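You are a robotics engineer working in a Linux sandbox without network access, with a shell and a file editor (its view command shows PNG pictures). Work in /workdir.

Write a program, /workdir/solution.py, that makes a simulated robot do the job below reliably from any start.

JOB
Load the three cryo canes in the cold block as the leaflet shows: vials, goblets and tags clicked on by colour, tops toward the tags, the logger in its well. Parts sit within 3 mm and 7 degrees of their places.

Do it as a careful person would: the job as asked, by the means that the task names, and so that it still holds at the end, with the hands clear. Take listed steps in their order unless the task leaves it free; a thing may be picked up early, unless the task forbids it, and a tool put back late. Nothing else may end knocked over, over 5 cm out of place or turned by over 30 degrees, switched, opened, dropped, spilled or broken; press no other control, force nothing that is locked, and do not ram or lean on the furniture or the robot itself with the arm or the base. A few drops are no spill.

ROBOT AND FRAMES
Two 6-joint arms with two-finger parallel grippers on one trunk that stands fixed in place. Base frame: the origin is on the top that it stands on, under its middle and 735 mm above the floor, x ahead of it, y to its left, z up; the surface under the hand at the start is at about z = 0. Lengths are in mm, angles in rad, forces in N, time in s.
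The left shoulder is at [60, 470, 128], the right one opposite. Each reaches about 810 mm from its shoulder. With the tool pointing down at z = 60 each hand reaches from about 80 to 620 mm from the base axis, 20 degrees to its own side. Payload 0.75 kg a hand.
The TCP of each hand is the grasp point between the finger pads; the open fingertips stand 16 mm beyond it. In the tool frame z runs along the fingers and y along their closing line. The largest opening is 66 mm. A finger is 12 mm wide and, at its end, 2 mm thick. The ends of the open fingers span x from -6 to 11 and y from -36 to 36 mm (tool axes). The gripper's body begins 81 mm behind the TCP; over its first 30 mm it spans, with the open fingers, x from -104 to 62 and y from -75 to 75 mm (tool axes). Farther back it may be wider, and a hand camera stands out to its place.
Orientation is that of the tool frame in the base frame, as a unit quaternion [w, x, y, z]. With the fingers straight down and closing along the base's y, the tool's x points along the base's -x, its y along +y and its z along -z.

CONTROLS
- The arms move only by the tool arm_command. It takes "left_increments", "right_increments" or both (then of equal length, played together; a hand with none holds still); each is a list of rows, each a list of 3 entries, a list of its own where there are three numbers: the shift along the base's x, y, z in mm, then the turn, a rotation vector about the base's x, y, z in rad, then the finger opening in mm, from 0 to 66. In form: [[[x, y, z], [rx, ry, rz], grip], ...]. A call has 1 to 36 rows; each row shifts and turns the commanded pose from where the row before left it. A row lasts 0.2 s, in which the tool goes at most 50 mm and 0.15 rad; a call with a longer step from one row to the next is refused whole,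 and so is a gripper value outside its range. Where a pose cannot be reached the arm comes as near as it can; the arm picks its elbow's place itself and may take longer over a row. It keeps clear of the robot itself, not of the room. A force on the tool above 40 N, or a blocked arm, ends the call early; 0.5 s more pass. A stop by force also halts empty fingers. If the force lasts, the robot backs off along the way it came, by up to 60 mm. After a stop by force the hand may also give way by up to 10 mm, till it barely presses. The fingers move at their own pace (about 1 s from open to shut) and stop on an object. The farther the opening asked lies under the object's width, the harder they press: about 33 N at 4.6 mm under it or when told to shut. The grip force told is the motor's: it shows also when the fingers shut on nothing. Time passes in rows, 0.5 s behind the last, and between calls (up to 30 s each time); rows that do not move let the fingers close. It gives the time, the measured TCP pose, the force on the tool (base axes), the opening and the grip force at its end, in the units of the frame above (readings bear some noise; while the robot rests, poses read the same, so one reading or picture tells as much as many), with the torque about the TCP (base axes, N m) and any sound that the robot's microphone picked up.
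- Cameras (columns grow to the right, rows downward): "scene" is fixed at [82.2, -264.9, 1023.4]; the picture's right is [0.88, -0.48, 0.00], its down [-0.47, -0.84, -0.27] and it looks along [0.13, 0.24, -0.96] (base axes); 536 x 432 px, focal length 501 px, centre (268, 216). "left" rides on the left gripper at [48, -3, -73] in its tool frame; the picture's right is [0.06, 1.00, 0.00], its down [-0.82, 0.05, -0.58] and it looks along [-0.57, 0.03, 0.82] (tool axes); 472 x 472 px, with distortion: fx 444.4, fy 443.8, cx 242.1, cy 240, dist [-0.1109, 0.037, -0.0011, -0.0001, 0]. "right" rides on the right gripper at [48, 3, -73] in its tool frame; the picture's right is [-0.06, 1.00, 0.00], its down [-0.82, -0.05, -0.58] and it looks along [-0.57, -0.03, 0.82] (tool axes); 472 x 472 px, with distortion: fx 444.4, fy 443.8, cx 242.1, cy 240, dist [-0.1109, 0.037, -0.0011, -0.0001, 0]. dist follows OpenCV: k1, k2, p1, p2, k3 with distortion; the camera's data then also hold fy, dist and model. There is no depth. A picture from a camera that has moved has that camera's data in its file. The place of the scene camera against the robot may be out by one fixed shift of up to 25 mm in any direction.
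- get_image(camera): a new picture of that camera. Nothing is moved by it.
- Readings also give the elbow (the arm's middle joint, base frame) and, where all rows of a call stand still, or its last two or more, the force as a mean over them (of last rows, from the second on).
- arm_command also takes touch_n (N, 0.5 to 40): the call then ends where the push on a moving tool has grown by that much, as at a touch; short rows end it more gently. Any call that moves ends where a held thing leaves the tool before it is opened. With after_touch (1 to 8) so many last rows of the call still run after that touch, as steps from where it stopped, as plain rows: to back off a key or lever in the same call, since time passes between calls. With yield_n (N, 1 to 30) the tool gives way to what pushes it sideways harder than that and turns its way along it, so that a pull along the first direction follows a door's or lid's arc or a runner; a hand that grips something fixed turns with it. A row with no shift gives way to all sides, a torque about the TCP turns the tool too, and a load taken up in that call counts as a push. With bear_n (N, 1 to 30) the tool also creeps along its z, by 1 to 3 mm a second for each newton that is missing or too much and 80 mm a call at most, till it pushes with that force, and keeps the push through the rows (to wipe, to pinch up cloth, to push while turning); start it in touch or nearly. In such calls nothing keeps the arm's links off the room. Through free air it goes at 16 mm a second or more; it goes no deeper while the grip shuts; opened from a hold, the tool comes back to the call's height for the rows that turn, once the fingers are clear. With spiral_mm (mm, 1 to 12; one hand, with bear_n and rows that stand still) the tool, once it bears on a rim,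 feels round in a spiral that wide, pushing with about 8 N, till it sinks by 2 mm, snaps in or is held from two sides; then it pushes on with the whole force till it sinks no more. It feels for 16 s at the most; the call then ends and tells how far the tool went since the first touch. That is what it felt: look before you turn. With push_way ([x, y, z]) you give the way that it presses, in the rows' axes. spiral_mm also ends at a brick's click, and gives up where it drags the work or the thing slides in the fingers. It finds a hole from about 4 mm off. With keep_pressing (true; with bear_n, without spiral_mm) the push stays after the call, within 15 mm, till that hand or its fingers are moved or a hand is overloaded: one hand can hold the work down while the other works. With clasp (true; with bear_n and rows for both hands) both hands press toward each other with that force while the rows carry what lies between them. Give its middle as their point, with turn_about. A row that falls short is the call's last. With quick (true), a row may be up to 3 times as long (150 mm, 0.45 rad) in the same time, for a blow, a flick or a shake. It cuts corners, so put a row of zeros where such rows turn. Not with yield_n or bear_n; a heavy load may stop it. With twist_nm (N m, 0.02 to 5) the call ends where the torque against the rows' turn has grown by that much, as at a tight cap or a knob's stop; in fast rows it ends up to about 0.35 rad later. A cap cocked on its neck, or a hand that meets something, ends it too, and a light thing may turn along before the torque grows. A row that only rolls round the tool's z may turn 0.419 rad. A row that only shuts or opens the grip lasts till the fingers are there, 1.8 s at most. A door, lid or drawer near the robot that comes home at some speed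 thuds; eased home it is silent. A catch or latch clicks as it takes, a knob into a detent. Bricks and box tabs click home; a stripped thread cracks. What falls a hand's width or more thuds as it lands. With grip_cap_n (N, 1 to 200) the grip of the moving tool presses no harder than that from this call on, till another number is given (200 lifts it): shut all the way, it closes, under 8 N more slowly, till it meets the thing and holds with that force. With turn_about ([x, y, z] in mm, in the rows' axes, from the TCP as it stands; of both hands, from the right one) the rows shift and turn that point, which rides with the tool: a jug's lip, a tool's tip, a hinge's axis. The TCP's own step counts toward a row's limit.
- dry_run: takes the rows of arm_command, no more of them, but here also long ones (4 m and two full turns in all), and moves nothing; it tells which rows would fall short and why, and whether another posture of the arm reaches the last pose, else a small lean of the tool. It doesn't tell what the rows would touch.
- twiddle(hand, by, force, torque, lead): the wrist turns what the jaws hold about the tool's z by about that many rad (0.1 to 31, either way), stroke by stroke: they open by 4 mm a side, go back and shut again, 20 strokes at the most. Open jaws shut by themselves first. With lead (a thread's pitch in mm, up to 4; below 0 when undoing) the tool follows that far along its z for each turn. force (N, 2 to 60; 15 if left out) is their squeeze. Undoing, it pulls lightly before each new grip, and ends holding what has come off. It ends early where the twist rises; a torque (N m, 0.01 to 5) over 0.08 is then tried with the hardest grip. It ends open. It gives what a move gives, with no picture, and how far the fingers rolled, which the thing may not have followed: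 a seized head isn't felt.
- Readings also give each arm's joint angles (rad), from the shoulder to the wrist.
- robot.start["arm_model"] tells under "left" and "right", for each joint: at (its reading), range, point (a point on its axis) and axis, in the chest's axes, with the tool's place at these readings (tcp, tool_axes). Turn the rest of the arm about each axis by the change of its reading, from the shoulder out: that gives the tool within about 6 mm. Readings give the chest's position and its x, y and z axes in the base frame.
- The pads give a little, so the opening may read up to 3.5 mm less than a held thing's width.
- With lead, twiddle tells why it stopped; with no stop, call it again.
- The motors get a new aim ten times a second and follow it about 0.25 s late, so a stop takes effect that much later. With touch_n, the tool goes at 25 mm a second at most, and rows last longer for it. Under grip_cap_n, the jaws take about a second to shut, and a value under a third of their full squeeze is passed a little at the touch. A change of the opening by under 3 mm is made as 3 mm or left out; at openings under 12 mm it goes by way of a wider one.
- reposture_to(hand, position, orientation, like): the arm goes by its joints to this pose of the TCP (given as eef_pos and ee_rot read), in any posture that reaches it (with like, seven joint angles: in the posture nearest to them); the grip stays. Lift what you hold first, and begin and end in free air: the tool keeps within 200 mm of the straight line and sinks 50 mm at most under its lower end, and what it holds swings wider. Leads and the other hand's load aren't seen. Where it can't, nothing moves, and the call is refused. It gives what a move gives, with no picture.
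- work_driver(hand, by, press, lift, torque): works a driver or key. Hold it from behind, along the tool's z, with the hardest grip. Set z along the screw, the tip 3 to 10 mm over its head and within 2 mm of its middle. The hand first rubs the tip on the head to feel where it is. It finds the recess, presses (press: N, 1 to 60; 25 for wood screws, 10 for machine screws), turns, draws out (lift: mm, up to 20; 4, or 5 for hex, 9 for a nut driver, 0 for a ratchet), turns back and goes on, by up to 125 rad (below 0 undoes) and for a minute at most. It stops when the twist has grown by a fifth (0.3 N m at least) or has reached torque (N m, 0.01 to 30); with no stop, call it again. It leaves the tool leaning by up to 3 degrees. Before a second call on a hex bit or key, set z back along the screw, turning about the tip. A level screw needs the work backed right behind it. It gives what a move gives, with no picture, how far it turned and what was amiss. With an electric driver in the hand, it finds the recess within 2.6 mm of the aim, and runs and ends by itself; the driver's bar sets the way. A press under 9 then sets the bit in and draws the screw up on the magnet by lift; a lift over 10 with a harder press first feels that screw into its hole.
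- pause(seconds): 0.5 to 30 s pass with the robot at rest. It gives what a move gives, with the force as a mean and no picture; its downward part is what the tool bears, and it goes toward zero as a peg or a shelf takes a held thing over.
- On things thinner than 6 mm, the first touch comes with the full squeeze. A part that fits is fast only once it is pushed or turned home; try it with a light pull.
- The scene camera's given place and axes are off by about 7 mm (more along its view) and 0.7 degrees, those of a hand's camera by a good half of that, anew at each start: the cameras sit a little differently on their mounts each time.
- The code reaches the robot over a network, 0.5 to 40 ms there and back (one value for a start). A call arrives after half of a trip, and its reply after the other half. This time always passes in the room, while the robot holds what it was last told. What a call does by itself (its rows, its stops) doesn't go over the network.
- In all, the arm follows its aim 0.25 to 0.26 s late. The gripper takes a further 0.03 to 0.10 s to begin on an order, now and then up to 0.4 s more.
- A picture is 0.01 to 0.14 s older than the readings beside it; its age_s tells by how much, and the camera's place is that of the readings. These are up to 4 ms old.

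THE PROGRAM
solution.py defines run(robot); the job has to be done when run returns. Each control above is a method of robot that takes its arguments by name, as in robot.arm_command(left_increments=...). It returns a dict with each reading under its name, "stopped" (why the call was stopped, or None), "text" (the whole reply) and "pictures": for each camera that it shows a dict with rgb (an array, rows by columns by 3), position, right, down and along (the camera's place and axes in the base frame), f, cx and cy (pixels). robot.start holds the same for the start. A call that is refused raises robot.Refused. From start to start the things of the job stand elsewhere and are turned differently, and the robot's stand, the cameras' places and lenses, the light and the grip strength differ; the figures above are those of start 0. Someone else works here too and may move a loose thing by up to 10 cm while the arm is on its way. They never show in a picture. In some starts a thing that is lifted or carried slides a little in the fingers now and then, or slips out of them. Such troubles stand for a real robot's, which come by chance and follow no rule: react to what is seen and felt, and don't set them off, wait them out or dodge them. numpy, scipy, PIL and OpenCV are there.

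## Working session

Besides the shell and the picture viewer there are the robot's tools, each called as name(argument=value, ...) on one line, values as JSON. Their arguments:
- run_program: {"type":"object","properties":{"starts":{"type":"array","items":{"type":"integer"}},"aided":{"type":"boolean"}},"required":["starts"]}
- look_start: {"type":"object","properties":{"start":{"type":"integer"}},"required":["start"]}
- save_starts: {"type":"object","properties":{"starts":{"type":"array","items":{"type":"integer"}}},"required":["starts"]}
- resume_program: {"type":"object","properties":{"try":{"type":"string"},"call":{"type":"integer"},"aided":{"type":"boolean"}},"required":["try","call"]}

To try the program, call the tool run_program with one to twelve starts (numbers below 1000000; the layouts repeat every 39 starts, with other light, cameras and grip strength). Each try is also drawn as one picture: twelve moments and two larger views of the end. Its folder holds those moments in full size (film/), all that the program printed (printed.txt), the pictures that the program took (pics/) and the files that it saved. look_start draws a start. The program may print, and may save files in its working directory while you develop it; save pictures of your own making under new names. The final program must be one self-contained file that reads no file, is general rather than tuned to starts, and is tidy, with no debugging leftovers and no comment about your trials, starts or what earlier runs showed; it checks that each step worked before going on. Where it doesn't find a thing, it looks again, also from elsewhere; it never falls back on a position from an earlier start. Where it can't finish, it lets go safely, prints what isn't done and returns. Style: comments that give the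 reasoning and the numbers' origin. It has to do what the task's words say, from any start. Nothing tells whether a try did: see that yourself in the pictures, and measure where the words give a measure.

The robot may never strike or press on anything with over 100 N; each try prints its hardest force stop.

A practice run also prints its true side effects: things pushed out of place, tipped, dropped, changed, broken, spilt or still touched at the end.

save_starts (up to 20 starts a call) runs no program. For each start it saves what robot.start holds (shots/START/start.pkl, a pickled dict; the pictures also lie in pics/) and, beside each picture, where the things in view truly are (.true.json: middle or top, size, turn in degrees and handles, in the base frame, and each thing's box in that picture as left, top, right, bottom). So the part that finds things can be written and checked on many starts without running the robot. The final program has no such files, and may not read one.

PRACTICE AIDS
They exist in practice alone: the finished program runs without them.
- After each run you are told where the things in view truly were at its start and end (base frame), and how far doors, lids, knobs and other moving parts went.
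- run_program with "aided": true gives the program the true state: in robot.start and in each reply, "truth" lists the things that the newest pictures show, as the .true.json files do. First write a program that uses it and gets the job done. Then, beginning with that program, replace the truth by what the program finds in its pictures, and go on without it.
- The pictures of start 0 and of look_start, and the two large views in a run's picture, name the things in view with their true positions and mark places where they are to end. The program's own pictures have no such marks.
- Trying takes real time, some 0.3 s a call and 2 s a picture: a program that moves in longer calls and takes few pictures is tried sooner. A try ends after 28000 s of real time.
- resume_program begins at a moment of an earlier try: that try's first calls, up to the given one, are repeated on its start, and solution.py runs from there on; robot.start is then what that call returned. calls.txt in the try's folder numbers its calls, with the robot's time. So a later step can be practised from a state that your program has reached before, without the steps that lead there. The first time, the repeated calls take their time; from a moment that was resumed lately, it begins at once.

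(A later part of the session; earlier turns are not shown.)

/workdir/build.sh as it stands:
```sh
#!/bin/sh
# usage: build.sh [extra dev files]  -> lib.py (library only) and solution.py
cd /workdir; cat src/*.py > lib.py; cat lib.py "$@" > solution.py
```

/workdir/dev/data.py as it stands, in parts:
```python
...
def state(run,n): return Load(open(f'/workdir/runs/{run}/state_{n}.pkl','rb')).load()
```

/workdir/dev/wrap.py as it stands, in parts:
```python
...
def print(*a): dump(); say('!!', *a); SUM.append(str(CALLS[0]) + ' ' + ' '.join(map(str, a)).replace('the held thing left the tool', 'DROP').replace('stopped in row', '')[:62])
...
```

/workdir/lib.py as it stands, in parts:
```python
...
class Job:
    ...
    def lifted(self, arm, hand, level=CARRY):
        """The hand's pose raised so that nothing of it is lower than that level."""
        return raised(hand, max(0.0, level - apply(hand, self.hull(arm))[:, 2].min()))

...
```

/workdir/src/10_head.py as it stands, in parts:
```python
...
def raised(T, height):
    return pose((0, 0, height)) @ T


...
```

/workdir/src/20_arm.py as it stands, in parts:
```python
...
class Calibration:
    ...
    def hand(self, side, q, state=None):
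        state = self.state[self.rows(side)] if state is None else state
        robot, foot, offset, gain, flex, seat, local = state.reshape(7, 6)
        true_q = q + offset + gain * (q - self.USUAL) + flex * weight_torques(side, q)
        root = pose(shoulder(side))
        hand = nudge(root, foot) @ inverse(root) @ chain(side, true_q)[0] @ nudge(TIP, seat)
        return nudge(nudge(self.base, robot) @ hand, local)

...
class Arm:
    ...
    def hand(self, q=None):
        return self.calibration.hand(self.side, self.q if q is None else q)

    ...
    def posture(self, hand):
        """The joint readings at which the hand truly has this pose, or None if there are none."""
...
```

```bash
cd /workdir; cat src/70_bench.py; sed -n 285,353p src/80_job.py
```

```text
# ---------------------------------------------------------------- what lies where

class Seat:
    """Where a part is to end: a pose in the kit's frame, or in the frame of another seat's part."""

    def __init__(self, kind, colour, at, on=None, number=None):
        self.kind, self.colour, self.at, self.on, self.number = kind, colour, at, on, number
        self.part, self.tries = None, 0

    def __str__(self):
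        return str(Part(self.kind, self.colour, self.at)) + (f' no. {self.number}' if self.number else '')

    @property
    def pose(self):
        if self.on is None:
            return self.at
        return (self.on.part or self.on).pose @ self.at

    @property
    def done(self):
        return self.part is not None and (self.part.clicked or self.on is None)

    def occupy(self, part, clicked):
        part.pose, part.seat, part.host = self.pose, self, self.on and self.on.part
        self.part, part.clicked = part, clicked and self.on is not None

    def vacate(self):
        """The part in it counts as loose again."""
        self.part.seat = self.part.host = None
        self.part = None

    def takes(self, at, grain):
        """Whether a part that was seen in this pose, at so many mm a pixel, is in the seat.

        The limits lie between a seat's play and its rim; the logger is either in its well or far off.
        """
        off, blur = inverse(self.pose) @ at, max(1.0, grain / 0.35)
        if self.kind == 'cane':
            aside = np.abs(apply(off, [[-145, 0, 0], [145, 0, 0]])[:, 1]).max()
            return aside < 1.7 * blur and abs(off[0, 3]) < 2.2 * blur and abs(off[1, 2]) < 0.08 * blur
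        mm, degrees = (5.0, 15) if self.kind == 'logger' else (2.8, 7)
        return np.linalg.norm(off[:3, 3]) < mm and off[2, 2] > np.cos(np.radians(degrees))


def leaflet_steps():
    """The seats, in the leaflet's order."""
    canes = {colour: Seat('cane', colour, pose((x, LANE_Y, BLOCK_TOP), rot_z(np.pi / 2)))
             for colour, x in LANES.items()}
    tubes = [Seat(kind, colour, pose((x, 0, STRIP + TUBE_RADIUS), rot_y(np.pi / 2)), canes[colour], number)
             for kind, colour, xs in (('vial', 'red', VIAL_SEATS), ('vial', 'blue', VIAL_SEATS),
                                      ('goblet', 'green', GOBLET_SEATS)) for number, x in enumerate(xs, 1)]
    tags = [Seat('tag', colour, pose((STUD_X, 0, STRIP + 7)), cane) for colour, cane in canes.items()]
    return [*canes.values(), *tubes, *tags, Seat('logger', 'yellow', pose((*WELL, BLOCK_TOP + 23)))]


# The places that a search has to cover: the mat, and the table round it as far as the hands reach.
CELLS = np.array([(x, y, MAT_TOP) for x in range(60, 601, 20) for y in range(-560, 561, 20)], float)
# A lane is 0.7 mm wider and 1.8 mm longer than its cane.
LANE_PLAY = spread((0.25, 0.6, 0.05), (0.01, 0.01, 0.08))


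class Bench:
    """The parts known so far. Every hand picture brings them and the arms' calibration up to date."""

    def __init__(self, robot, calibration, card):
        self.robot, self.calibration, self.leaflet = robot, calibration, card
        self.parts = racked_canes()
        self.unseen = np.ones(len(CELLS), bool)
        self.lost = {}  # where a part of each kind and colour was last missed
        self.missed = []  # the parts that went missing and have not been looked for in a seat yet

    def bodies(self, without=None):
        free = [part for part in self.parts if part is not without and not part.host]
        return [KIT, self.leaflet] + free + self.riders(free)

    def riders(self, hosts):
        """The parts that are clicked on these canes, moved to where the canes are now."""
        riders = [part for part in self.parts if part.host in hosts]
        for part in riders:
            part.pose = part.host.pose @ part.seat.at
        return riders

    def obstacles(self, without=None):
        base = nudge(self.calibration.base, self.calibration.state[:6])
        return self.bodies(without) + [WALLS, robot_feet(base)]

    def loose(self, kind, colour):
        return [part for part in self.parts if (part.kind, part.colour, part.seat) == (kind, colour, None)]

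    def look(self, arm, focus=None):
        """Take a hand picture and learn from it, above all where the part in focus is."""
        picture = Picture(self.robot.get_image(camera=arm.name)['pictures'][arm.name])
        expected, doubt, slope = self.calibration.expect(arm.side, arm.q, arm.mount)
        picture.pose = expected.copy()
        self.mask(picture, arm)
        # A cane has a little play in its lane; the one in focus is placed along with the camera.
        canes = [focus] if focus and focus.seat and focus.kind == 'cane' else []
        steady = [KIT] + (canes or [part for part in self.bodies()[2:] if part.seat or part.grain == np.inf])
        for boldness in (1, 1, 4):
            before = {thing: thing.pose.copy() for thing in [picture] + canes}
            match = Match(picture, self.with_load(arm, picture), steady,
                          {picture: boldness * doubt, **{cane: LANE_PLAY for cane in canes}})
            picture.located = match.score > 0.55 and match.count > 25
            if picture.located:
                self.calibration.correct(arm.side, arm.q, arm.mount, slope, picture.pose, match.cov[picture])
                break
            for thing, at in before.items():
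                thing.pose = at
        if picture.located and self.leaflet is LEAFLET:
            self.leaflet = find_leaflet(picture)
        bodies = self.with_load(arm, picture)
        picture.sort_hues(bodies)
        if arm.load:
            self.fit_load(picture, arm, bodies)
        if picture.located or np.trace(doubt[:3, :3]) < 50:
            self.update(picture, arm, focus)
        return picture

    def with_load(self, arm, picture):
        if not arm.load:
            return self.bodies()
        arm.load.pose = picture.pose @ inverse(arm.mount) @ arm.hold
        return self.bodies() + [arm.load] + self.riders([arm.load])

    def mask(self, picture, arm):
        """Hide the robot in the picture, but not the logger or a load in the fingers' shade, which are as dark."""
        picture.hide_robot()
        for body in self.with_load(arm, picture)[2:]:
            if body.kind == 'logger' or body is arm.load:
                points = apply(body.pose, outline_points(body))
                points = points[(points - picture.pose[:3, 3]) @ picture.pose[:3, 2] > 40]
                if len(points):
                    picture.hidden &= ~picture.cover(points, 14)
        for finger in np.split(finger_points(arm.width if arm.load else arm.opening), 2):
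            picture.hidden |= picture.cover(apply(picture.pose @ inverse(arm.mount), finger[finger[:, 2] > -50]), 2)

    def fit_load(self, picture, arm, bodies):
        """Measure how the part sits in the fingers. They centre it, but it can slide and pitch between them."""
        hand, load = picture.pose @ inverse(arm.mount), arm.load
        turn = np.kron(np.eye(2), hand[:3, :3])
        for boldness in (1, 3):
            doubt = spread((2 * boldness, 0.4, 0.8 * boldness), (1.0, 2.5 * boldness, 1.0))
            load.pose = hand @ arm.hold
            for share in (1, 0.3):
                match = Match(picture, bodies, [load], {load: share * turn @ doubt @ turn.T})
            if match.score > 0.55:
                turn_to_top(picture, self.bodies(), load)
                arm.hold = inverse(hand) @ rolled_like(load, load.pose, hand @ arm.hold)
                break
        load.pose = hand @ arm.hold

    def update(self, picture, arm, focus):
        """Refit or forget the loose parts in view, and add the ones that are new."""
        load = [arm.load] + self.riders([arm.load]) if arm.load else []
        for part in [part for part in self.parts if not part.seat]:
            grain, bodies = picture.grain(part.pose[:3, 3]), self.bodies() + load
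            if grain > COARSEST or (part.pose[:3, 3] - picture.pose[:3, 3]) @ picture.pose[:3, 2] < 40:
                continue
            _, agree, in_view = weigh(picture, bodies, part)
            if in_view > {'cane': 0.25, 'goblet': 0.4}.get(part.kind, 0.6):
                if part is focus or agree < 0.7 or grain < 0.7 * part.grain:
                    edges = fit(picture, bodies, part)
                    if part is focus and part.kind == 'tag' and (part.pose[2, 2] < 0.7 or edges < 0.55):
                        edges = fit_toppled(picture, bodies, part)
                    if edges < 0.25 or weigh(picture, bodies, part)[1] < 0.5:
                        self.forget(part)
        for part in find_parts(picture, self.bodies() + load, COARSEST):
            if sum(other.shape is part.shape for other in {*self.parts, *load}
                   if other.seat or other in load) < STOCK[part.kind, part.colour]:
                self.add(part)
        around = CELLS[:, None] + 22 * np.array([[1, 0, 0], [-1, 0, 0], [0, 1, 0], [0, -1, 0], [0, 0, 1]])
        offsets = CELLS - picture.pose[:3, 3]
        self.unseen &= ~(picture.shows(picture.project(around)).all(1) & (unit(offsets) @ picture.pose[:3, 2] > 0.75)
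                         & (np.linalg.norm(offsets, axis=1) < 0.9 * COARSEST * picture.focal[0]))

    def add(self, part):
        """Take up a part, in place of any that a piece of it was mistaken for.

        A cane that was lost sight of gets back what is clicked on it.
        """
        self.parts = [other for other in self.parts if other.seat or other.colour != part.colour
                      or part.shape.distance(apply(inverse(part.pose), [other.pose[:3, 3]]), 9)[0] > 0] + [part]
        for rider in self.parts:
            if rider.host and rider.host.shape is part.shape:
                rider.host = part

    def forget(self, part):
        """The part is no longer where it was, so what lies round there has to be looked at anew."""
        if part in self.parts:
            self.parts.remove(part)
        if part.seat:
            part.seat.vacate()
        self.lost[part.kind, part.colour] = part.pose[:2, 3]
        self.missed.append(part)
        self.unseen |= np.linalg.norm(CELLS[:, :2] - part.pose[:2, 3], axis=1) < 160

    def sighting(self, picture, part):
        """Whether the picture shows the place of a seated part, and the part's pose if it is there."""
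        bodies, believed = self.bodies(), part.pose
        if part not in bodies or weigh(picture, bodies, part)[2] < (0.1 if part.kind == 'cane' else 0.4):
            return False, None
        turns = {'cane': (0.3, 6, 0.5), 'goblet': (1, 1, 1)}.get(part.kind, (3, 3, 3))
        for share in (1.0, 0.4):
            match = Match(picture, bodies, [part], {part: share ** 2 * spread((1.2, 1.2, 0.8), turns)})
        # Glare can take a part's colour away, so good edges are enough.
        gain, agree, _ = weigh(picture, bodies, part)
        there = match.score > (0.4 if agree > 0.55 else 0.6)
        if part.kind == 'cane':
            along, gains = cane_colour(picture, bodies, part)
            there &= gains[(abs(along) > 150) & (abs(along) < 190)].clip(0).sum() < 12  # nothing sticks out
        else:
            there &= gain > -0.35 * np.ptp(part.ends())  # the empty seat would not look more like this
        found, part.pose = part.pose, believed
        return True, (found if there else None)

    def check(self, picture, part):
        """Whether the picture shows a part in its seat (None: it can't tell); if not, the part counts as loose."""
        shown, found = self.sighting(picture, part)
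        if not shown or not picture.located:
            return None
        # What has clicked cannot be half in its seat.
        if found is not None and (part.clicked or part.seat.takes(found, picture.grain(found[:3, 3]))):
            return True
        if found is None:
            self.forget(part)
        else:
            part.pose = found
            part.seat.vacate()
        return False

    def free_place(self, part, roots):
        """A point on bare mat or table with room for the part, in good reach from these shoulders."""
        radius, obstacles = np.abs(part.shape.bounds).max() + 18, self.obstacles(part)
        offsets = np.arange(-radius, radius, 2.5)
        disc = np.array([(x, y, 0) for x in offsets for y in offsets if np.hypot(x, y) < radius])
        reach = np.abs(np.linalg.norm(CELLS[:, None, :2] - np.array(roots)[:, :2], axis=2) - 400).max(1)
        cost = np.maximum(reach, 90) + 0.2 * np.linalg.norm(CELLS - part.pose[:3, 3], axis=1) + 200 * self.unseen
        # The gripper's body needs room beside the pole and in front of the leaflet.
        cost += 500 * ((np.linalg.norm(CELLS - self.calibration.base[:3, 3], axis=1) < 180) | (CELLS[:, 0] > 450))
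        for cell in CELLS[np.argsort(cost)]:
            heights = ground(cell + disc, obstacles)
            if np.ptp(heights) < 0.5 and heights.max() < MAT_TOP + 0.5:
                return np.r_[cell[:2], heights.max()]
        raise Trouble('there is no free place to lay it down')

        def lying(slope):
            middle = place + [0, 0, part.radius * np.cos(slope) + half * abs(np.sin(slope))]
            return [part.laid(middle, heading, slope) for heading in np.radians(range(0, 360, 45))]

        if part.kind not in ('tag', 'logger'):
            return lying(0)
        if part.pose[2, 2] < -0.7:
            # The gripper's body allows no quarter turn on the mat, so an upturned part topples the rest of
            # the way. From a narrow place it first has to be brought out as it stands.
            return lying(np.radians(-22.5)) + [pose(place + [0, 0, half], rot_x(np.pi))]
        return [pose(place + [0, 0, half])] + ([] if part.stands else lying(0))

    def relay(self, part, seat):
        """The cheapest way to a place of rest, with the cost of going on to the seat from there, or None."""
        best, onward = None, []
        for rest in self.rests(part, [self.nearest_arm(at[:3, 3]) for at in (part.pose, seat.pose)]):
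            there = Part(part.kind, part.colour, rest)
            there.pose = resting(there, [KIT])
            second = self.plan(there, [seat.pose], without=part)
            # Without a way on, it is still worth something to get a part the right way up.
            onward.append((RELAY_COST + (second.cost if second else 50 - 30 * min(0, there.pose[2, 2])), rest))
        for cost, rest in sorted(onward, key=lambda option: option[0]):
            first = self.plan(part, [rest])
            if first:
                first.cost += cost
                best = cheapest([best, first])
            if best and best.cost < cost + 4:
                break
        return best

    def choose(self, seat):
        """The next move for this seat, and whether it ends there or at a place of rest."""
        parts = self.search(seat)
        # One that has fallen on the block may be in the way of others.
        if seat.tries < TRIES / 2:
            parts = [part for part in parts if part.pose[2, 3] > BLOCK_TOP] or parts
        parts.sort(key=lambda part: np.linalg.norm(part.pose[:3, 3] - seat.pose[:3, 3]))
        direct = None
        for part in parts:
            direct = self.plan(part, [seat.pose], limit=direct.cost if direct else np.inf) or direct
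        # One that would not click may have been misjudged, and on the bare mat it can be seen better.
        if direct and direct.part.balked:
            direct.cost += 30
        if direct and direct.cost < RELAY_COST + 2:
            return direct, True
        for part in parts:
            best = cheapest([direct, self.relay(part, seat)])
            if best:
                return best, best is direct
        # There is no room for the fingers, so a loose neighbour has to make way.
        for other in self.bench.parts:
            points = apply(other.pose, outline_points(other))
            if not other.seat and any(part.shape.distance(apply(inverse(part.pose), points), 15).min() < 15
                                      for part in parts if part is not other):
                aside = self.plan(other, self.rests(other, [self.nearest_arm(other.pose[:3, 3])]))
                if aside:
                    return aside, False
        for part in parts:
            self.bench.forget(part)
        raise Trouble('no hand can get at it')

    # -------- taking a part and putting it down

    def lookout(self, plan):
        """The hand's pose over the part, drawn back or raised so that the camera has all of the part in view."""
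        arm, hand = plan.arm, plan.start @ plan.grip
        # A goblet needs the picture's whole height; anything else can be nearer the hand's side of it.
        point, row = (plan.start[:3, 3], -0.02) if plan.part.kind == 'goblet' else (hand[:3, 3], -0.2)
```

```bash
cd /workdir; cat dev/wrap.py; cat dev/n.sh; for s in 202 211 212; do echo == $s; cat runs/026_start$s/printed.txt; done; ls runs/026_start211
```

```text
import pickle, time, traceback, sys, builtins
np.set_printoptions(precision=1, suppress=True, linewidth=250)
LOG = []; LASTPIC = [None]; NOTES = open('notes.txt', 'w'); CALLS = [0]; CLOCK = [0]; SUM = []; DY = [0]; LOOKS = [0]
def say(*a): builtins.print(CALLS[0], *a, file=NOTES, flush=True)
JOB = []; DUMPS = [0]
class Dump(pickle.Pickler):
    def persistent_id(s, o):
        if isinstance(o, type) and globals().get(o.__name__) is o and o.__module__ == Job.__module__: return ('g', o.__name__)
        if o is KIT or o is LEAFLET or o is WALLS: return ('g', 'KIT' if o is KIT else 'WALLS' if o is WALLS else 'LEAFLET')
        if isinstance(o, Recorder): return ('g', None)
        if isinstance(o, Shape): return next((('s', k) for k, v in PART_SHAPES.items() if v is o), None)
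        if isinstance(o, dict) and 'pictures' in o: return ('g', None)
def dump():
    DUMPS[0] += 1
    if DUMPS[0] <= 8:
        try: Dump(open(f'state_{CALLS[0]}.pkl', 'wb')).dump(JOB[0])
        except Exception as e: say('dump failed', e)
def print(*a): dump(); say('!!', *a); SUM.append(str(CALLS[0]) + ' ' + ' '.join(map(str, a)).replace('the held thing left the tool', 'DROP').replace('stopped in row', '')[:62])
class Recorder:
    def __init__(s, robot): s.robot = robot; s.start = robot.start; s.Refused = robot.Refused
    def __getattr__(s, name):
        def call(**k):
            r = getattr(s.robot, name)(**k); CALLS[0] += 1; CLOCK[0] = r.get('clock', CLOCK[0])
            e = {a: b for a, b in r.items() if a != 'pictures'}
            if name == 'get_image': LASTPIC[0] = e
            LOG.append(dict(kind='call', name=name, args=k, r=e, n=CALLS[0]))
            if r.get('stopped'): say('   STOPPED', r['stopped'], '|', [l for l in r['text'].split('\n') if ':' not in l or len(l) > 90])
            if r.get('heard'): say('   heard', r['heard'])
            return r
        return call
def true_of(part):
    c = [np.array(x['centre']) - [0, DY[0], 6 * (part.kind == 'cane')] - part.pose[:3, 3] for x in (LASTPIC[0] or {}).get('truth') or [] if x['name'].split()[-1] == part.kind]
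    return min(c, key=np.linalg.norm) if c else ''
def hook(cls, name, after=None, before=None):
    old = getattr(cls, name)
    def new(self, *a, **k):
        pre = before(self, *a, **k) if before else None
        r = old(self, *a, **k)
        if after: after(self, r, pre, *a, **k)
        return r
    setattr(cls, name, new)
def after_look(self, p, pre, arm, focus=None):
    before, known = pre; DY[0] = round(-self.calibration.base[1, 3] / 50) * 50
    LOG.append(dict(kind='look', name=arm.name, pose=p.pose, score=float(p.located), q=arm.q, mount=arm.mount, opening=arm.opening, n=CALLS[0], dy=DY[0],
                    parts=[(x.kind, x.colour, x.pose.copy(), bool(x.seat)) for x in self.parts], load=arm.load and (arm.load.kind, arm.load.colour, arm.load.pose.copy())))
    say('      look', LOOKS[0], arm.name[0], arm.hand()[:3, 3].round(), '' if p.located else 'UNLOCATED', gap(arm.hand(), before)[:3],
        *(['hold', arm.hold[:3, 3], np.degrees(np.arcsin(arm.hold[:3, arm.load.long_axis].clip(-1, 1))), true_of(arm.load)] if arm.load else []),
        *['+%s%s' % (x, x.pose[:3, 3].round()) for x in self.parts if x not in known], *['-%s%s' % (x, x.pose[:3, 3].round()) for x in known if x not in self.parts])
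    LOOKS[0] += 1
hook(Job, 'prepare', lambda self, *a: say('leaflet', self.bench.leaflet is not LEAFLET and self.bench.leaflet.pose[1, 3]))
hook(Job, '__init__', lambda self, *a: JOB.append(self))
hook(Bench, 'look', after_look, lambda self, arm, focus=None: (arm.hand(), list(self.parts)))
hook(Arm, 'settle', lambda self, e, n, *a, **k: CALLS[0] > n and say('      settle', CALLS[0] - n, gap(self.hand(), a[0])[:3]), lambda *a, **k: CALLS[0])
hook(Arm, 'send', lambda self, *a, **k: LOG.append(dict(kind='sent', name=self.name, command=self.command.copy(), q=self.q.copy(), n=CALLS[0])))
hook(Arm, 'press', lambda self, r, pre, f: say('   press', f, 'calls', CALLS[0] - pre[0], 'F', self.force, 'clicked' * self.clicked, 'moved', gap(self.hand(), pre[1])[:3], 'at', self.load and (self.hand() @ self.hold)[:3, 3]), lambda self, f: (CALLS[0], self.hand()))
hook(Bench, 'sighting', lambda self, r, pre, p, part: r[0] and say('   sighting', part, r[1] is not None and gap(r[1], part.seat.pose) * [1, 1, 1, 57, 57, 57]))
hook(Job, 'tamp', lambda self, r, pre, seat: print(seat, 'tamped', seat.done))
hook(Job, 'choose', lambda self, r, t, seat: say('==', seat, seat.pose[:2, 3].round(), r[0].arm.name, 'from', r[0].part.pose[:3, 3].round(), 'cost', round(r[0].cost, 1), 'direct' if r[1] else 'RELAY %s' % r[0].end[:3, 3].round(), r[0].grip[:3, 3], round(r[0].opening),
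     'lean', [round(np.degrees(np.arccos(min(1, -(at @ r[0].grip)[2, 2])))) for at in (r[0].start, r[0].end)], 't', round(CLOCK[0]), round(time.process_time() - t, 1)), lambda *a: time.process_time())
_work = work if 'work' in globals() else run
def run(robot):
    t = time.time(); c = time.process_time()
    try: _work(Recorder(robot))
    except Exception: traceback.print_exc(file=NOTES); builtins.print(traceback.format_exc()[-200:])
    finally:
        NOTES.flush(); pickle.dump(LOG, open('log.pkl', 'wb')); builtins.print('real', round(time.time() - t), 'cpu', round(time.process_time() - c), 'calls', CALLS[0], SUM[:14])
#!/bin/bash
# notes between two call numbers, without plain looks unless a 4th arg is given
awk -v a=$2 -v b=$3 '$1>=a && $1<=b' /workdir/runs/$1/notes.txt | { if [ -z "$4" ]; then grep -v "look [0-9]* . \[[^]]*\]  \[[^]]*\]$" | grep -v " settle [1-5] "; else cat; fi; } | sed 's/  */ /g; s/\[ /[/g; s/ \]/]/g; s/; the commanded pose.*//' | cut -c1-${W:-170}
== 202
Not done: the green goblet no. 1 is not in its place.
== 211
blue vial no. 5: the left arm stopped in row 1 (left hand): the force on the tool passed its limit at 47 N (the readings are from after the stop); the commanded pose is now the measured one
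green goblet no. 1: out of the right arm's reach
green goblet no. 2: out of the right arm's reach
green goblet no. 2: out of the right arm's reach
green goblet no. 2: out of the right arm's reach
green goblet no. 2: out of the right arm's reach
== 212
green goblet no. 1: out of the right arm's reach
green goblet no. 2: out of the right arm's reach
calls.txt
film
film.png
pics
printed.txt
solution.py
```

```bash
cd /workdir; cp solution.py final_026.py.keep; ./build.sh dev/wrap.py; tail -3 solution.py | cut -c1-100; cat dev/ed.py; cat dev/pic.py
```

```text
    except Exception: traceback.print_exc(file=NOTES); builtins.print(traceback.format_exc()[-200:])
    finally:
        NOTES.flush(); pickle.dump(LOG, open('log.pkl', 'wb')); builtins.print('real', round(time.ti
def sub(path, old, new, count=1):
    s=open(path).read()
    assert s.count(old)>=1, (path, old[:60])
    assert count!=1 or s.count(old)==1, ('many', path, old[:60])
    open(path,'w').write(s.replace(old,new))
def between(path, a, b, new):
    """replace from the start of a up to (not including) b"""
    s=open(path).read(); assert s.count(a)==1,(s.count(a),a); i=s.index(a); j=s.index(b,i+1) if b else len(s)
    open(path,'w').write(s[:i]+new+s[j:])
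H,A,M,S,F,R,B,J=['/workdir/src/'+n+'.py' for n in '10_head 20_arm 30_model 40_see 50_find 60_room 70_bench 80_job'.split()]
from data import *
# run:look[:x,y,z,half] ... ; O=0 hides the overlay
ims=[]; size=int(os.environ.get('S',400))
for a in sys.argv[1:]:
    w=a.split(':')
    run='0'+w[0].replace('_','_start'); f,e,t=looks(run)[int(w[1])]; p=picture(f,e); p.hidden[:]=False
    P=[Part(*y[:3]) for y in e['parts']]+([Part(*e['load'])] if e['load'] else []); B=[KIT,LEAFLET]+P
    if len(w)>2 and w[2].startswith('L'): c=p.project(P[-1].pose[:3,3]); h=int(w[2][1:])
    elif len(w)>2: x,y,z,h=map(float,w[2].split(',')); c=p.project(np.array([x,y,z])); h=int(h)
    else: c,h=(236,236),236
    s=max(1,round(size/2/h)); im=overlay(p,[q for q in P if len(w)<4],c,(h,h),s,B); im=cv2.resize(im,(size,size),interpolation=cv2.INTER_AREA)
    cv2.putText(im,w[1],(4,16),0,.5,(255,255,255),1); ims.append(im)
save(ims,cols=min(1200//size,len(ims)))
```

run_program(starts=[202,211,212], aided=true)

```text
start 202: the program ran to its end; ended at 964 s after 1794 calls; force stops 0; side effects: none; picture: runs/027_start202/film.png
truly, at the start (base frame, mm): red cane middle [325.0, -325.0, 22.0], turned 180.0 degrees; blue cane middle [325.0, -365.0, 22.0], turned 180.0 degrees; green cane middle [325.0, -285.0, 22.0], turned 180.0 degrees; temperature logger middle [412.0, -165.0, 31.0], turned -152.0 degrees; red vial middle [208.0, 137.0, 14.0], turned -16.0 degrees; red vial middle [288.0, 292.0, 14.0], turned 154.0 degrees; red vial middle [314.0, 135.0, 14.0], turned -90.0 degrees; red vial middle [351.0, 275.0, 14.0], turned -15.0 degrees; red vial middle [459.0, 265.0, 14.0], turned -133.0 degrees; blue vial middle [158.0, 330.0, 6.0], turned 60.0 degrees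; blue vial middle [272.0, 135.0, 14.0], turned -90.0 degrees; blue vial middle [314.0, 215.0, 14.0], turned -90.0 degrees; blue vial middle [356.0, 135.0, 14.0], turned 90.0 degrees; blue vial middle [472.0, 166.0, 14.0], turned 34.0 degrees; straw goblet middle [249.0, -457.0, 14.0], turned 90.0 degrees; straw goblet middle [397.0, -415.0, 14.0], turned 180.0 degrees
truly, at the end (base frame, mm): red cane middle [205.0, -79.0, 36.0], turned -90.0 degrees; blue cane middle [241.0, -79.0, 36.0], turned -90.0 degrees; green cane middle [277.0, -79.0, 36.0], turned -90.0 degrees; temperature logger middle [307.0, -205.0, 53.0], turned -153.0 degrees; red vial middle [204.0, -140.0, 38.0], turned -90.0 degrees; red vial middle [204.0, -193.0, 38.0], turned -90.0 degrees; red vial middle [205.0, 19.0, 38.0], turned -90.0 degrees; red vial middle [205.0, -34.0, 38.0], turned -90.0 degrees; red vial middle [205.0, -87.0, 38.0], turned -90.0 degrees; blue vial middle [241.0, -193.0, 38.0], turned -90.0 degrees; blue vial middle [241.0, 19.0, 38.0], turned -90.0 degrees; blue vial middle [241.0, -87.0, 38.0], turned -90.0 degrees; blue vial middle [241.0, -34.0, 38.0], turned -90.0 degrees; blue vial middle [241.0, -140.0, 38.0], turned -90.0 degrees; straw goblet middle [277.0, -147.0, 38.0], turned -90.0 degrees; straw goblet middle [277.0, -19.0, 38.0], turned -90.0 degrees
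real 1252 cpu 136 calls 1794 ['1755 green tag tamped True']

start 211: the program ran to its end; ended at 906 s after 903 calls; force stops 0; side effects: none; picture: runs/027_start211/film.png
truly, at the start (base frame, mm): red cane middle [325.0, -175.0, 22.0], turned 180.0 degrees; blue cane middle [325.0, -215.0, 22.0], turned 180.0 degrees; green cane middle [325.0, -135.0, 22.0], turned 180.0 degrees; temperature logger middle [428.0, 25.0, 31.0], turned -145.0 degrees; red vial middle [224.0, 314.0, 14.0], turned 179.0 degrees; red vial middle [292.0, 505.0, 6.0], turned -19.0 degrees; red vial middle [314.0, 285.0, 14.0], turned -90.0 degrees; red vial middle [409.0, 440.0, 14.0], turned -41.0 degrees; red vial middle [464.0, 344.0, 14.0], turned -32.0 degrees; blue vial middle [196.0, 407.0, 14.0], turned -167.0 degrees; blue vial middle [272.0, 285.0, 14.0], turned -90.0 degrees; blue vial middle [340.0, 463.0, 6.0], turned 178.0 degrees; blue vial middle [356.0, 285.0, 14.0], turned 90.0 degrees; blue vial middle [438.0, 274.0, 14.0], turned 33.0 degrees; straw goblet middle [255.0, -243.0, 14.0], turned 2.0 degrees; straw goblet middle [413.0, -308.0, 14.0], turned -78.0 degrees
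truly, at the end (base frame, mm): red cane middle [205.0, 71.0, 36.0], turned -90.0 degrees; blue cane middle [242.0, 70.0, 36.0], turned -90.0 degrees; green cane middle [277.0, 71.0, 36.0], turned -90.0 degrees; temperature logger middle [308.0, -54.0, 53.0], turned -144.0 degrees; red vial middle [205.0, -43.0, 38.0], turned -90.0 degrees; red vial middle [205.0, 63.0, 38.0], turned -90.0 degrees; red vial middle [205.0, 169.0, 38.0], turned -90.0 degrees; red vial middle [205.0, 116.0, 38.0], turned -91.0 degrees; red vial middle [205.0, 10.0, 38.0], turned -90.0 degrees; blue vial middle [242.0, 9.0, 38.0], turned -90.0 degrees; blue vial middle [242.0, 168.0, 38.0], turned -90.0 degrees; blue vial middle [242.0, -44.0, 38.0], turned -90.0 degrees; blue vial middle [242.0, 115.0, 38.0], turned -90.0 degrees; blue vial middle [242.0, 62.0, 38.0], turned -90.0 degrees; straw goblet middle [277.0, 131.0, 38.0], turned -90.0 degrees; straw goblet middle [277.0, 3.0, 38.0], turned -90.0 degrees
real 1037 cpu 108 calls 903 ["733 green goblet no. 1: out of the right arm's reach", '864 green tag tamped True']

start 212: the program ran to its end; ended at 932 s after 664 calls; force stops 1, the hardest at 40 N; side effects: none; picture: runs/027_start212/film.png
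truly, at the start (base frame, mm): red cane middle [325.0, -175.0, 22.0], turned 180.0 degrees; blue cane middle [325.0, -215.0, 22.0], turned 180.0 degrees; green cane middle [325.0, -135.0, 22.0], turned 180.0 degrees; temperature logger middle [438.0, -48.0, 31.0], turned 108.0 degrees; red vial middle [230.0, 285.0, 14.0], turned -90.0 degrees; red vial middle [272.0, 365.0, 14.0], turned 90.0 degrees; red vial middle [314.0, 285.0, 14.0], turned -90.0 degrees; red vial middle [331.0, 446.0, 14.0], turned -68.0 degrees; red vial middle [443.0, 368.0, 14.0], turned 90.0 degrees; blue vial middle [175.0, 326.0, 14.0], turned -128.0 degrees; blue vial middle [272.0, 285.0, 14.0], turned -90.0 degrees; blue vial middle [314.0, 365.0, 14.0], turned -90.0 degrees; blue vial middle [356.0, 285.0, 14.0], turned 90.0 degrees; blue vial middle [471.0, 301.0, 14.0], turned 179.0 degrees; straw goblet middle [299.0, -321.0, 6.0], turned 3.0 degrees; straw goblet middle [459.0, -305.0, 14.0], turned -30.0 degrees
truly, at the end (base frame, mm): red cane middle [205.0, 70.0, 36.0], turned -90.0 degrees; blue cane middle [241.0, 69.0, 36.0], turned -90.0 degrees; green cane middle [277.0, 69.0, 36.0], turned -90.0 degrees; temperature logger middle [308.0, -56.0, 53.0], turned -91.0 degrees; red vial middle [205.0, 168.0, 38.0], turned -90.0 degrees; red vial middle [205.0, 62.0, 38.0], turned -90.0 degrees; red vial middle [205.0, 115.0, 38.0], turned -90.0 degrees; red vial middle [205.0, -44.0, 38.0], turned -90.0 degrees; red vial middle [205.0, 9.0, 38.0], turned -90.0 degrees; blue vial middle [241.0, 61.0, 38.0], turned -90.0 degrees; blue vial middle [241.0, 167.0, 38.0], turned -90.0 degrees; blue vial middle [241.0, 8.0, 38.0], turned -90.0 degrees; blue vial middle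 [241.0, 114.0, 38.0], turned -90.0 degrees; blue vial middle [240.0, -45.0, 38.0], turned -90.0 degrees; straw goblet middle [277.0, 1.0, 38.0], turned -90.0 degrees; straw goblet middle [277.0, 129.0, 38.0], turned -90.0 degrees
real 1139 cpu 206 calls 664 ['492 green goblet no. 1 tamped True']
```

```bash
cd /workdir; cp final_026.py.keep solution.py; W=190 dev/n.sh 027_start211 700 790 all; ls runs/027_start211; cat dev/data.py; ls dev
```

```text
700 look 85 r [272. -400. 183.] [-0.7 0.7 0.1] +green goblet[413. -359. 14.]
700 == green goblet no. 1 [277. 80.] right from [255. -293. 14.] cost 6.2 direct [-2.7 0. -14.3] 26 lean [15, 15] t 607 32.8
702 look 86 r [220. -291. 66.] [0.4 0.2 0.3]
706 look 87 r [267. -293. 26.] [-0.1 -0.2 -0.4]
713 look 88 r [278. 69. 68.] [0.2 0.1 0.6] hold [11.5 -0. -0.7] [76.1 -0.5 13.9] [-0.5 0.1 0.]
715 look 89 r [277. 70. 48.] [-0.1 -0. -0.1] hold [10.3 -0.1 -0.4] [77.3 -0. 12.7] [-0.2 0.7 0.8]
716 settle 1 [0.2 -0.3 -2.9]
717 look 90 r [277. 70. 44.] [0.1 -0. -0.] hold [9.6 -0.1 -0.5] [78.2 -0. 11.8] [0. 2.2 0.9]
727 settle 10 [0.3 1.9 4.2]
729 press 8.0 calls 1 F [4. 9.6 12.8] moved [-0.7 -1. -3.6] at [277. 79.3 36.2]
730 heard snap
730 press 34.0 calls 1 F [5.7 14.4 21.4] clicked moved [-0.3 -1.2 -0.] at [276.7 78.1 36.1]
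733 !! green goblet no. 1: out of the right arm's reach
737 == green goblet no. 2 [277. -48.] right from [413. -359. 14.] cost 0.7 direct [2.8 0. -0.4] 26 lean [0, 8] t 685 0.1
740 look 91 r [425. -411. 63.] [0.6 0.6 -0.5]
744 look 92 r [414. -357. 28.] [0. 0.1 0.3]
746 settle 1 [-0.3 -0.4 -0.1]
752 look 93 r [276. -49. 66.] [-0.1 -0.6 -0.2] hold [0.3 -0.4 -3.5] [-89.4 0.5 0.2] [-0.3 0.2 0.3]
754 look 94 r [275. -48. 45.] [-0. -0.1 -0.1] hold [0.7 -0.1 -3.3] [-89.3 0.3 -0.6] [-0.1 0.9 -0.3]
755 settle 1 [0.6 0.3 -0.5]
756 look 95 r [277. -47. 46.] [-0. -0.1 0.2] hold [0.2 0.1 -3.3] [-89.8 0.2 0.2] [-0. 0.4 0.5]
757 settle 1 [0.1 -0.1 0.4]
759 press 8.0 calls 1 F [-1. -0.8 10.5] moved [0.1 0.1 -0.4] at [276.9 -48.5 37.4]
760 heard snap
760 press 34.0 calls 1 F [-2.5 -5.3 16.3] clicked moved [-0. 0.1 -0.] at [276.8 -48.4 37.4]
766 look 96 r [277. -48. 65.] [-0.3 -0.2 0.2]
766 sighting green goblet [0. -0.6 -0.1 0.1 -0. -0.]
766 sighting green cane [-0.1 0.3 -0.2 -0. 0.6 -0.]
766 == red tag [205. 157.] left from [365. 115. 15.] cost 0.3 direct [0. 0. -2.8] 29 lean [0, 0] t 729 0.0
771 look 97 l [349. 128. 63.] [0.7 0.2 -0.2]
775 look 98 l [365. 116. 29.] UNLOCATED [-0. 0. 0.]
782 look 99 l [204. 157. 68.] [-0.5 0.2 0.1] hold [-0.2 -0. -3.3] [0.1 -0.2 -89.8] 
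784 look 100 l [204. 157. 48.] [-0.1 -0. -0.] hold [-0.3 -0. -3.2] [0.1 -0.3 -89.6] 
785 look 101 l [204. 157. 48.] [-0. -0. -0.] hold [-0.3 0. -3.] [-0. -0.4 -89.6] 
786 press 8.0 calls 0 F [-0.7 0.2 8.2] moved [0. 0. 0.] at [205.5 156.5 38.9]
788 heard snap
788 press 34.0 calls 2 F [0.2 -2.9 19.] clicked moved [-0. 0.6 -1.4] at [205.5 157. 37.5]
calls.txt
film
film.png
log.pkl
notes.txt
pics
printed.txt
solution.py
state_733.pkl
state_864.pkl
import sys, glob, pickle, os; sys.path.insert(0,'/workdir')
from util import loadpic, mont
from lib import *
np.set_printoptions(precision=2,suppress=True,linewidth=200)
def looks(run):
    """(file, look entry, truth) for every hand look of a run"""
    L=pickle.load(open(f'/workdir/runs/{run}/log.pkl','rb')); out=[]; last=None
    files=sorted((f for f in glob.glob(f'/workdir/runs/{run}/pics/*.png') if not os.path.basename(f).startswith('000')),key=lambda f:int(os.path.basename(f).split('_')[0])); k=-1
    for e in L:
        if e['kind']=='call' and e['name']=='get_image': last=e; k+=1
        if e['kind']=='look' and k<len(files): out.append((files[k],e,last['r'].get('truth')))
    return out
def picture(f,e):
    p=Picture(loadpic(f)); p.hide_robot(); p.pose=e['pose'].copy(); p.rgb=loadpic(f)['rgb']; return p
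def rect(p,centre,yaw,half,s,z):
    a=np.arange(-half[0],half[0],1/s); b=np.arange(half[1],-half[1],-1/s)
    X=np.stack(np.broadcast_arrays(a[None],b[:,None],0),-1)@rot_z(yaw).T+[centre[0],centre[1],z]
    uv=p.project(X).astype(np.float32); im=cv2.remap(p.rgb,uv[...,0],uv[...,1],cv2.INTER_CUBIC)
    for t in range(-int(half[0])//5*5,int(half[0]),5):
        u=int((t+half[0])*s); cv2.line(im,(u,0),(u,10 if t%10==0 else 5),(255,255,0),1)
        if t%10==0: cv2.putText(im,str(t),(u-10,22),0,.35,(255,255,0),1)
    return im

RUNS=['009_start1','009_start12']+['010_start%d'%i for i in (0,2,3,5,8,11,14,16,21,23,27,34)]
def shift_of(run):
    for f,e,t in looks(run):
        for x in t or []:
            if x['name']=='red cane': return x['centre'][1]+225
def true_part(x,dy):
    c=np.array(x['centre'])-[0,dy,0]; w=x['name'].split(); kind=w[-1]; yaw=np.radians(x['yaw'])
    colour={'logger':'yellow','goblet':'green'}.get(kind,w[0])
    if (kind,colour) not in STOCK: return None
    if kind=='cane': return Part(kind,colour,pose(c-[0,0,6],rot_z(yaw+np.pi)))
    if kind in('tag','logger'): return Part(kind,colour,pose(c))
    return Part(kind,colour,pose(c+[0,0,.4],rot_z(yaw+np.pi)@rot_y(np.pi/2)))
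def overlay(p,parts,centre,half,s=4,bodies=None):
    """zoomed crop round a pixel with the parts' visible edges"""
    x0,y0=int(centre[0]-half[0]),int(centre[1]-half[1])
    M=np.array([[s,0,-x0*s+(s-1)/2],[0,s,-y0*s+(s-1)/2]],float)
    im=cv2.warpAffine(p.rgb,M,(2*half[0]*s,2*half[1]*s),flags=cv2.INTER_CUBIC)
    im=(255*(im/255.)**.7).astype(np.uint8)
    for q in parts:
        o=Outline.of(p,(bodies or [KIT])+[q] if q not in (bodies or []) else bodies,[q],0)
        if o:
            for v in p.project(o.points)@M[:,:2].T+M[:,2]: cv2.circle(im,(int(round(v[0])),int(round(v[1]))),1,(255,255,0),-1)
    return im
def save(ims,name='a',cols=None):
    cols=cols or len(ims); h=max(i.shape[0] for i in ims); w=max(i.shape[1] for i in ims)
    ims=[np.pad(i,((0,h-i.shape[0]),(0,w-i.shape[1]),(0,0))) for i in ims]; ims+=[0*ims[0]]*(-len(ims)%cols)
    cv2.imwrite(f'/workdir/v/{name}.png',np.vstack([np.hstack(ims[k:k+cols]) for k in range(0,len(ims),cols)])[...,::-1])

import lib
class Load(pickle.Unpickler):
    def persistent_load(s,k): return PART_SHAPES[k[1]] if k[0]=='s' else k[1] and getattr(lib,k[1])
def state(run,n): return Load(open(f'/workdir/runs/{run}/state_{n}.pkl','rb')).load()
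A_left.npy
A_right.npy
Es.pkl
S.pkl
Ts.pkl
ba.pkl
ba.py
base.py
bias.py
bright.py
calls.py
cfg.py
colours.npy
data.py
e1.py
e2.py
ed.py
ends.py
findtags.py
fing.py
hue.py
inject.py
kit.py
labelchk.py
n.sh
pic.py
press_stats.py
seatstat.py
show.py
stance.py
stance2.py
stub.py
survey.py
t1.py
t10.py
t11.py
t12.py
t13.py
t14.py
t15.py
t16.py
t17.py
t18.py
t19.py
t2.py
t20.py
t21.py
t3.py
t30.py
t31.py
t32.py
t33.py
t34.py
t35.py
t36.py
t37.py
t38.py
t39.py
t4.py
t40.py
t5.py
t50.py
t51.py
t52.py
t53.py
t54.py
t55.py
t6.py
t7.py
t8.py
t9.py
tags.py
tagtest.py
vis.py
wrap.py
x1.py
x2.py
```

```bash
cd /workdir/dev; export OMP_NUM_THREADS=1 OPENBLAS_NUM_THREADS=1; cat > t60.py <<'E'
from data import *
L=pickle.load(open('/workdir/runs/027_start211/log.pkl','rb'))
for e in L:
    if e['kind']=='sent' and 708<=e['n']<=737: print(e['n'], np.round(e['q'],3), np.round(1000*(e['command']-e['q'])))
J=state('027_start211',733); a=J.busy
print(a.q, a.hand()[:3,3], a.opening)
for up in (0,10,20,30,40,50,60):
    h=raised(a.hand(),up); print(up,a.posture(h))
print(J.lifted(a,a.hand())[:3,3])
for e in L:
    if e['kind']=='call' and 716<=e['n']<=733 and e['name']!='get_image': print(e['n'], e['r']['right_contact_force'], e['r']['right_eef_pos'])
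E
python t60.py; cat ../src/60_room.py
```

```text
708 [0.7  0.22 2.04 0.18 1.13 0.59] [ 4. -5.  2.  4.  1. -2.]
709 [0.71 0.22 2.04 0.18 1.13 0.59] [ 3. -7.  2. -0. -1.  2.]
710 [0.7  0.18 2.02 0.18 1.17 0.6 ] [  4. -23. -17.  -0.   6.   3.]
711 [0.7  0.11 1.96 0.17 1.31 0.62] [  4. -27. -14.  -2.   2.   7.]
712 [1.18 0.91 0.62 0.1  1.39 2.76] [  4.  -5. -25.  -1.   7.   5.]
714 [1.18 0.94 0.62 0.09 1.37 2.77] [  4. -10. -17.  -4.   3.   5.]
716 [1.18 0.94 0.63 0.09 1.36 2.76] [  3. -10.  -9.   1.  11.   1.]
718 [1.18 0.93 0.64 0.09 1.37 2.76] [  3. -37. -19.   1.   8.   7.]
719 [1.18 0.93 0.64 0.09 1.35 2.77] [  2.  -6. -21.   3.   4.   3.]
720 [1.18 0.93 0.67 0.09 1.34 2.76] [  2.  -5. -19.   3.  12.  -2.]
721 [1.18 0.93 0.66 0.09 1.34 2.76] [  3. -29. -21.  -2.   7.   2.]
722 [1.18 0.93 0.65 0.09 1.35 2.76] [  3. -29. -20.  -6.   2.   2.]
723 [1.18 0.93 0.65 0.08 1.34 2.76] [  3. -29. -22.   3.   9.   2.]
724 [1.18 0.93 0.65 0.09 1.34 2.76] [  2. -29. -23.   6.  15.   2.]
725 [1.18 0.93 0.65 0.09 1.35 2.76] [  2. -30. -22.  -1.   9.   5.]
726 [1.18 0.93 0.63 0.09 1.36 2.76] [  2. -29.  -7.  -2.  -3.   5.]
727 [1.18 0.93 0.63 0.09 1.35 2.76] [  1. -11.  -9.  -0.   6.   5.]
728 [1.18 1.01 0.51 0.08 1.44 2.77] [  6.  -4. -24.  -6.   9.   8.]
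729 [1.19 1.02 0.52 0.07 1.44 2.77] [ 4.  8.  6. -8. 15.  5.]
730 [1.19 1.01 0.53 0.07 1.44 2.77] [ 1. 32.  7. -9. 25.  3.]
731 [1.19 1.01 0.52 0.07 1.45 2.77] [ 1. 12. -2.  0. 13.  3.]
732 [1.19 1.01 0.53 0.07 1.45 2.78] [ 2. 12. -8. -1. 15.  1.]
733 [1.19 1.02 0.46 0.07 1.5  2.78] [  2. -13. -19.  -0.   7.   3.]
734 [1.19 1.01 0.49 0.07 1.48 2.78] [  0. -32. -25.  -2.  15.  -1.]
735 [1.19 1.01 0.49 0.07 1.48 2.78] [  0. -33. -23.  -2.  13.  -1.]
736 [1.19 1.03 0.41 0.07 1.54 2.78] [  0.  -6. -24.  -2.  10.   9.]
737 [1.19 1.04 0.37 0.07 1.56 2.78] [  0. -10. -15.  -2.   3.   3.]
[1.19 1.02 0.46 0.06 1.5  2.78] [277.15  67.93  44.37] 25.5
0 [1.19 1.02 0.46 0.06 1.5  2.78]
10 [1.19 1.04 0.41 0.06 1.54 2.79]
20 None
30 None
40 None
50 None
60 None
[277.15  67.93  65.02]
716 [1.9, 2.7, 2.4] [279.4, 108.2, 60.8]
718 [8.8, 22.3, 0.1] [278.0, 107.0, 65.2]
719 [-7.1, -19.6, -2.1] [279.3, 110.3, 65.0]
720 [2.8, 4.0, 3.6] [278.1, 107.2, 57.8]
721 [-2.7, -6.0, -4.5] [277.5, 107.7, 59.1]
722 [-1.8, -4.0, -3.0] [278.3, 108.5, 62.0]
723 [1.9, 4.3, -2.5] [280.7, 109.1, 62.7]
724 [7.9, 16.5, 0.4] [279.6, 109.9, 62.7]
725 [-2.4, -5.6, -3.8] [277.8, 108.6, 62.4]
726 [3.6, 4.3, -1.3] [279.0, 109.6, 68.4]
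727 [1.2, 0.9, 2.1] [279.3, 110.6, 67.9]
728 [-8.7, -20.0, -1.9] [280.2, 109.9, 54.3]
729 [2.9, 6.7, 12.5] [279.5, 109.2, 50.8]
730 [5.9, 16.1, 22.5] [279.1, 108.0, 50.9]
731 [-4.5, -10.4, 9.0] [279.0, 107.6, 50.9]
732 [-2.1, -8.0, 10.6] [278.9, 106.8, 48.4]
733 [-2.7, -7.8, -0.4] [279.5, 107.1, 61.6]


# ---------------------------------------------------------------- room for the hand

def finger_points(opening):
    """Points on the fingers, which are wedges: the slopes are those of their edges in the pictures."""
    back = np.array([0, 2, 4, 7, 10, 13, 17, 22, 28, 36, 46, 58, 72, 88.0])[:, None, None]
    xs = -5 - 0.365 * back + np.linspace(0, 1, 5)[:, None] * (10 + 0.565 * back)
    ys = np.minimum(opening / 2 + 0.1 * back + np.array([0, 0.5, 1]) * (2.2 + 0.33 * back), 75)
    one = np.stack(np.broadcast_arrays(xs, ys, -back), -1).reshape(-1, 3)
    return np.r_[one, one * [1, -1, 1]]


# The gripper's body as the task gives it, kept as wide up to the wrist, and the camera on it.
BODY_POINTS = np.array([*itertools.product(np.linspace(-108, 59, 9), np.linspace(-75, 75, 8), (-97, -127, -160)),
                        *itertools.product((-50, 50), (-50, 50), (-200, -250)),
                        *itertools.product((30, 64), (-22, 0, 22), (-76, -97))], float)


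def clearance(points, bodies, enough=30.0):
    """The least distance of the points from the table and the bodies, up to enough."""
    low, high = points.min(0), points.max(0)
    least = min(low[2], enough)
    for body in bodies:
        origin = body.pose[:3, 3]
        if least >= 0 and np.linalg.norm(origin - np.clip(origin, low, high)) < body.shape.reach + least:
            local = (points - origin) @ body.pose[:3, :3]
            near = ((local > body.shape.bounds[0] - least) & (local < body.shape.bounds[1] + least)).all(1)
            if near.any():
                least = body.shape.distance(local[near], least).min()
    return least


def comfortable(q, margin=0.0):
    return q is not None and (q > PLAN_LOWEST + margin).all() and (q < PLAN_HIGHEST - margin).all()


def outline_points(part):
    """Points over a part's surface, in its own frame."""
    return part.shape.edges(np.array([300.0, 0, 0]))[::3, :3]


def robot_feet(base):
    """The arms' feet and the pole between them, as the scene pictures show them."""
    rods = [rod('black', 42, 0, 900)] + [rod('black', 105, 0, 25, *shoulder(side)[:2]) for side in SIDES.values()]
    return Body(Shape(rods=rods), base)


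# ---------------------------------------------------------------- ways to hold a part

def twins(part, at, tilts=(0,)):
    """The poses that are as good as this one: rolled about a round part's axis.

    A part that lies keeps its y axis level, or tilts it by so many degrees.
    """
    if part.kind == 'cane':
        return [at]
    rolls = range(0, 360, 20) if abs(at[2, 2]) > 0.7 else [side + tilt for tilt in tilts for side in (0, 180)]
    return [at @ pose(turn=rot_z(roll)) for roll in np.radians(rolls)]


def rolled_like(part, at, like):
    """The pose at, rolled about a round part's axis to come nearest to the pose like."""
    y = at[:3, :3].T @ like[:3, 1]
    return at if part.kind == 'cane' else at @ pose(turn=rot_z(np.arctan2(-y[0], y[1])))


def grips(part):
    """Poses of the hand in the part's frame, each with the width that it grips and a cost."""
    width = 2 * part.radius
    if part.kind == 'cane':
        # The lane's rims leave no room beside the strip, so a cane is held by a pair of prongs.
        prongs = [x + a * GOBLET_PRONGS for x in GOBLET_SEATS for a in (-1, 1)] if part.colour == 'green' else \
                 [x + a * VIAL_PRONGS for x in VIAL_SEATS for a in (-1, 1)]
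        return [(pose((x, 0, 5.5 + 5 * abs(np.sin(lean))), hand_turn(yaw, lean)), width, abs(x) / 25)
                for x in prongs if abs(x) < 45 for yaw in (0, np.pi) for lean in np.radians(range(-24, 25, 8))]
    # The fingertips reach 2.8 mm past the axis; a part that lies in a narrow place allows only less.
    middle, reach = {'vial': (0, 18), 'goblet': (0, 33), 'tag': (0, 0), 'logger': (9, 9)}[part.kind]
    across = [(pose((0, 0, middle + shift), hand_turn(0, lean)) @ pose((0, 0, depth)), width, abs(shift) / 9 + extra)
              for shift in range(-reach, reach + 1, 3) for lean in np.radians(np.arange(-180, 180, 7.5))
              for depth, extra in ((2.8, 0), (1.2, 3)) if not (extra and (part.stands or shift % 6))]
    if part.stands or part.kind == 'goblet':
        return across
    # Where there is no room beside it, it can be taken by its ends.
    length = np.ptp(part.shape.bounds[:, 2])
    return across + [(pose(turn=rot_y(np.pi / 2) @ rot_z(yaw) @ rot_y(lean)) @ pose((0, 0, 1.2)), length, 5)
                     for yaw in (np.pi / 2, -np.pi / 2) for lean in np.radians(range(-24, 25, 12))]
```

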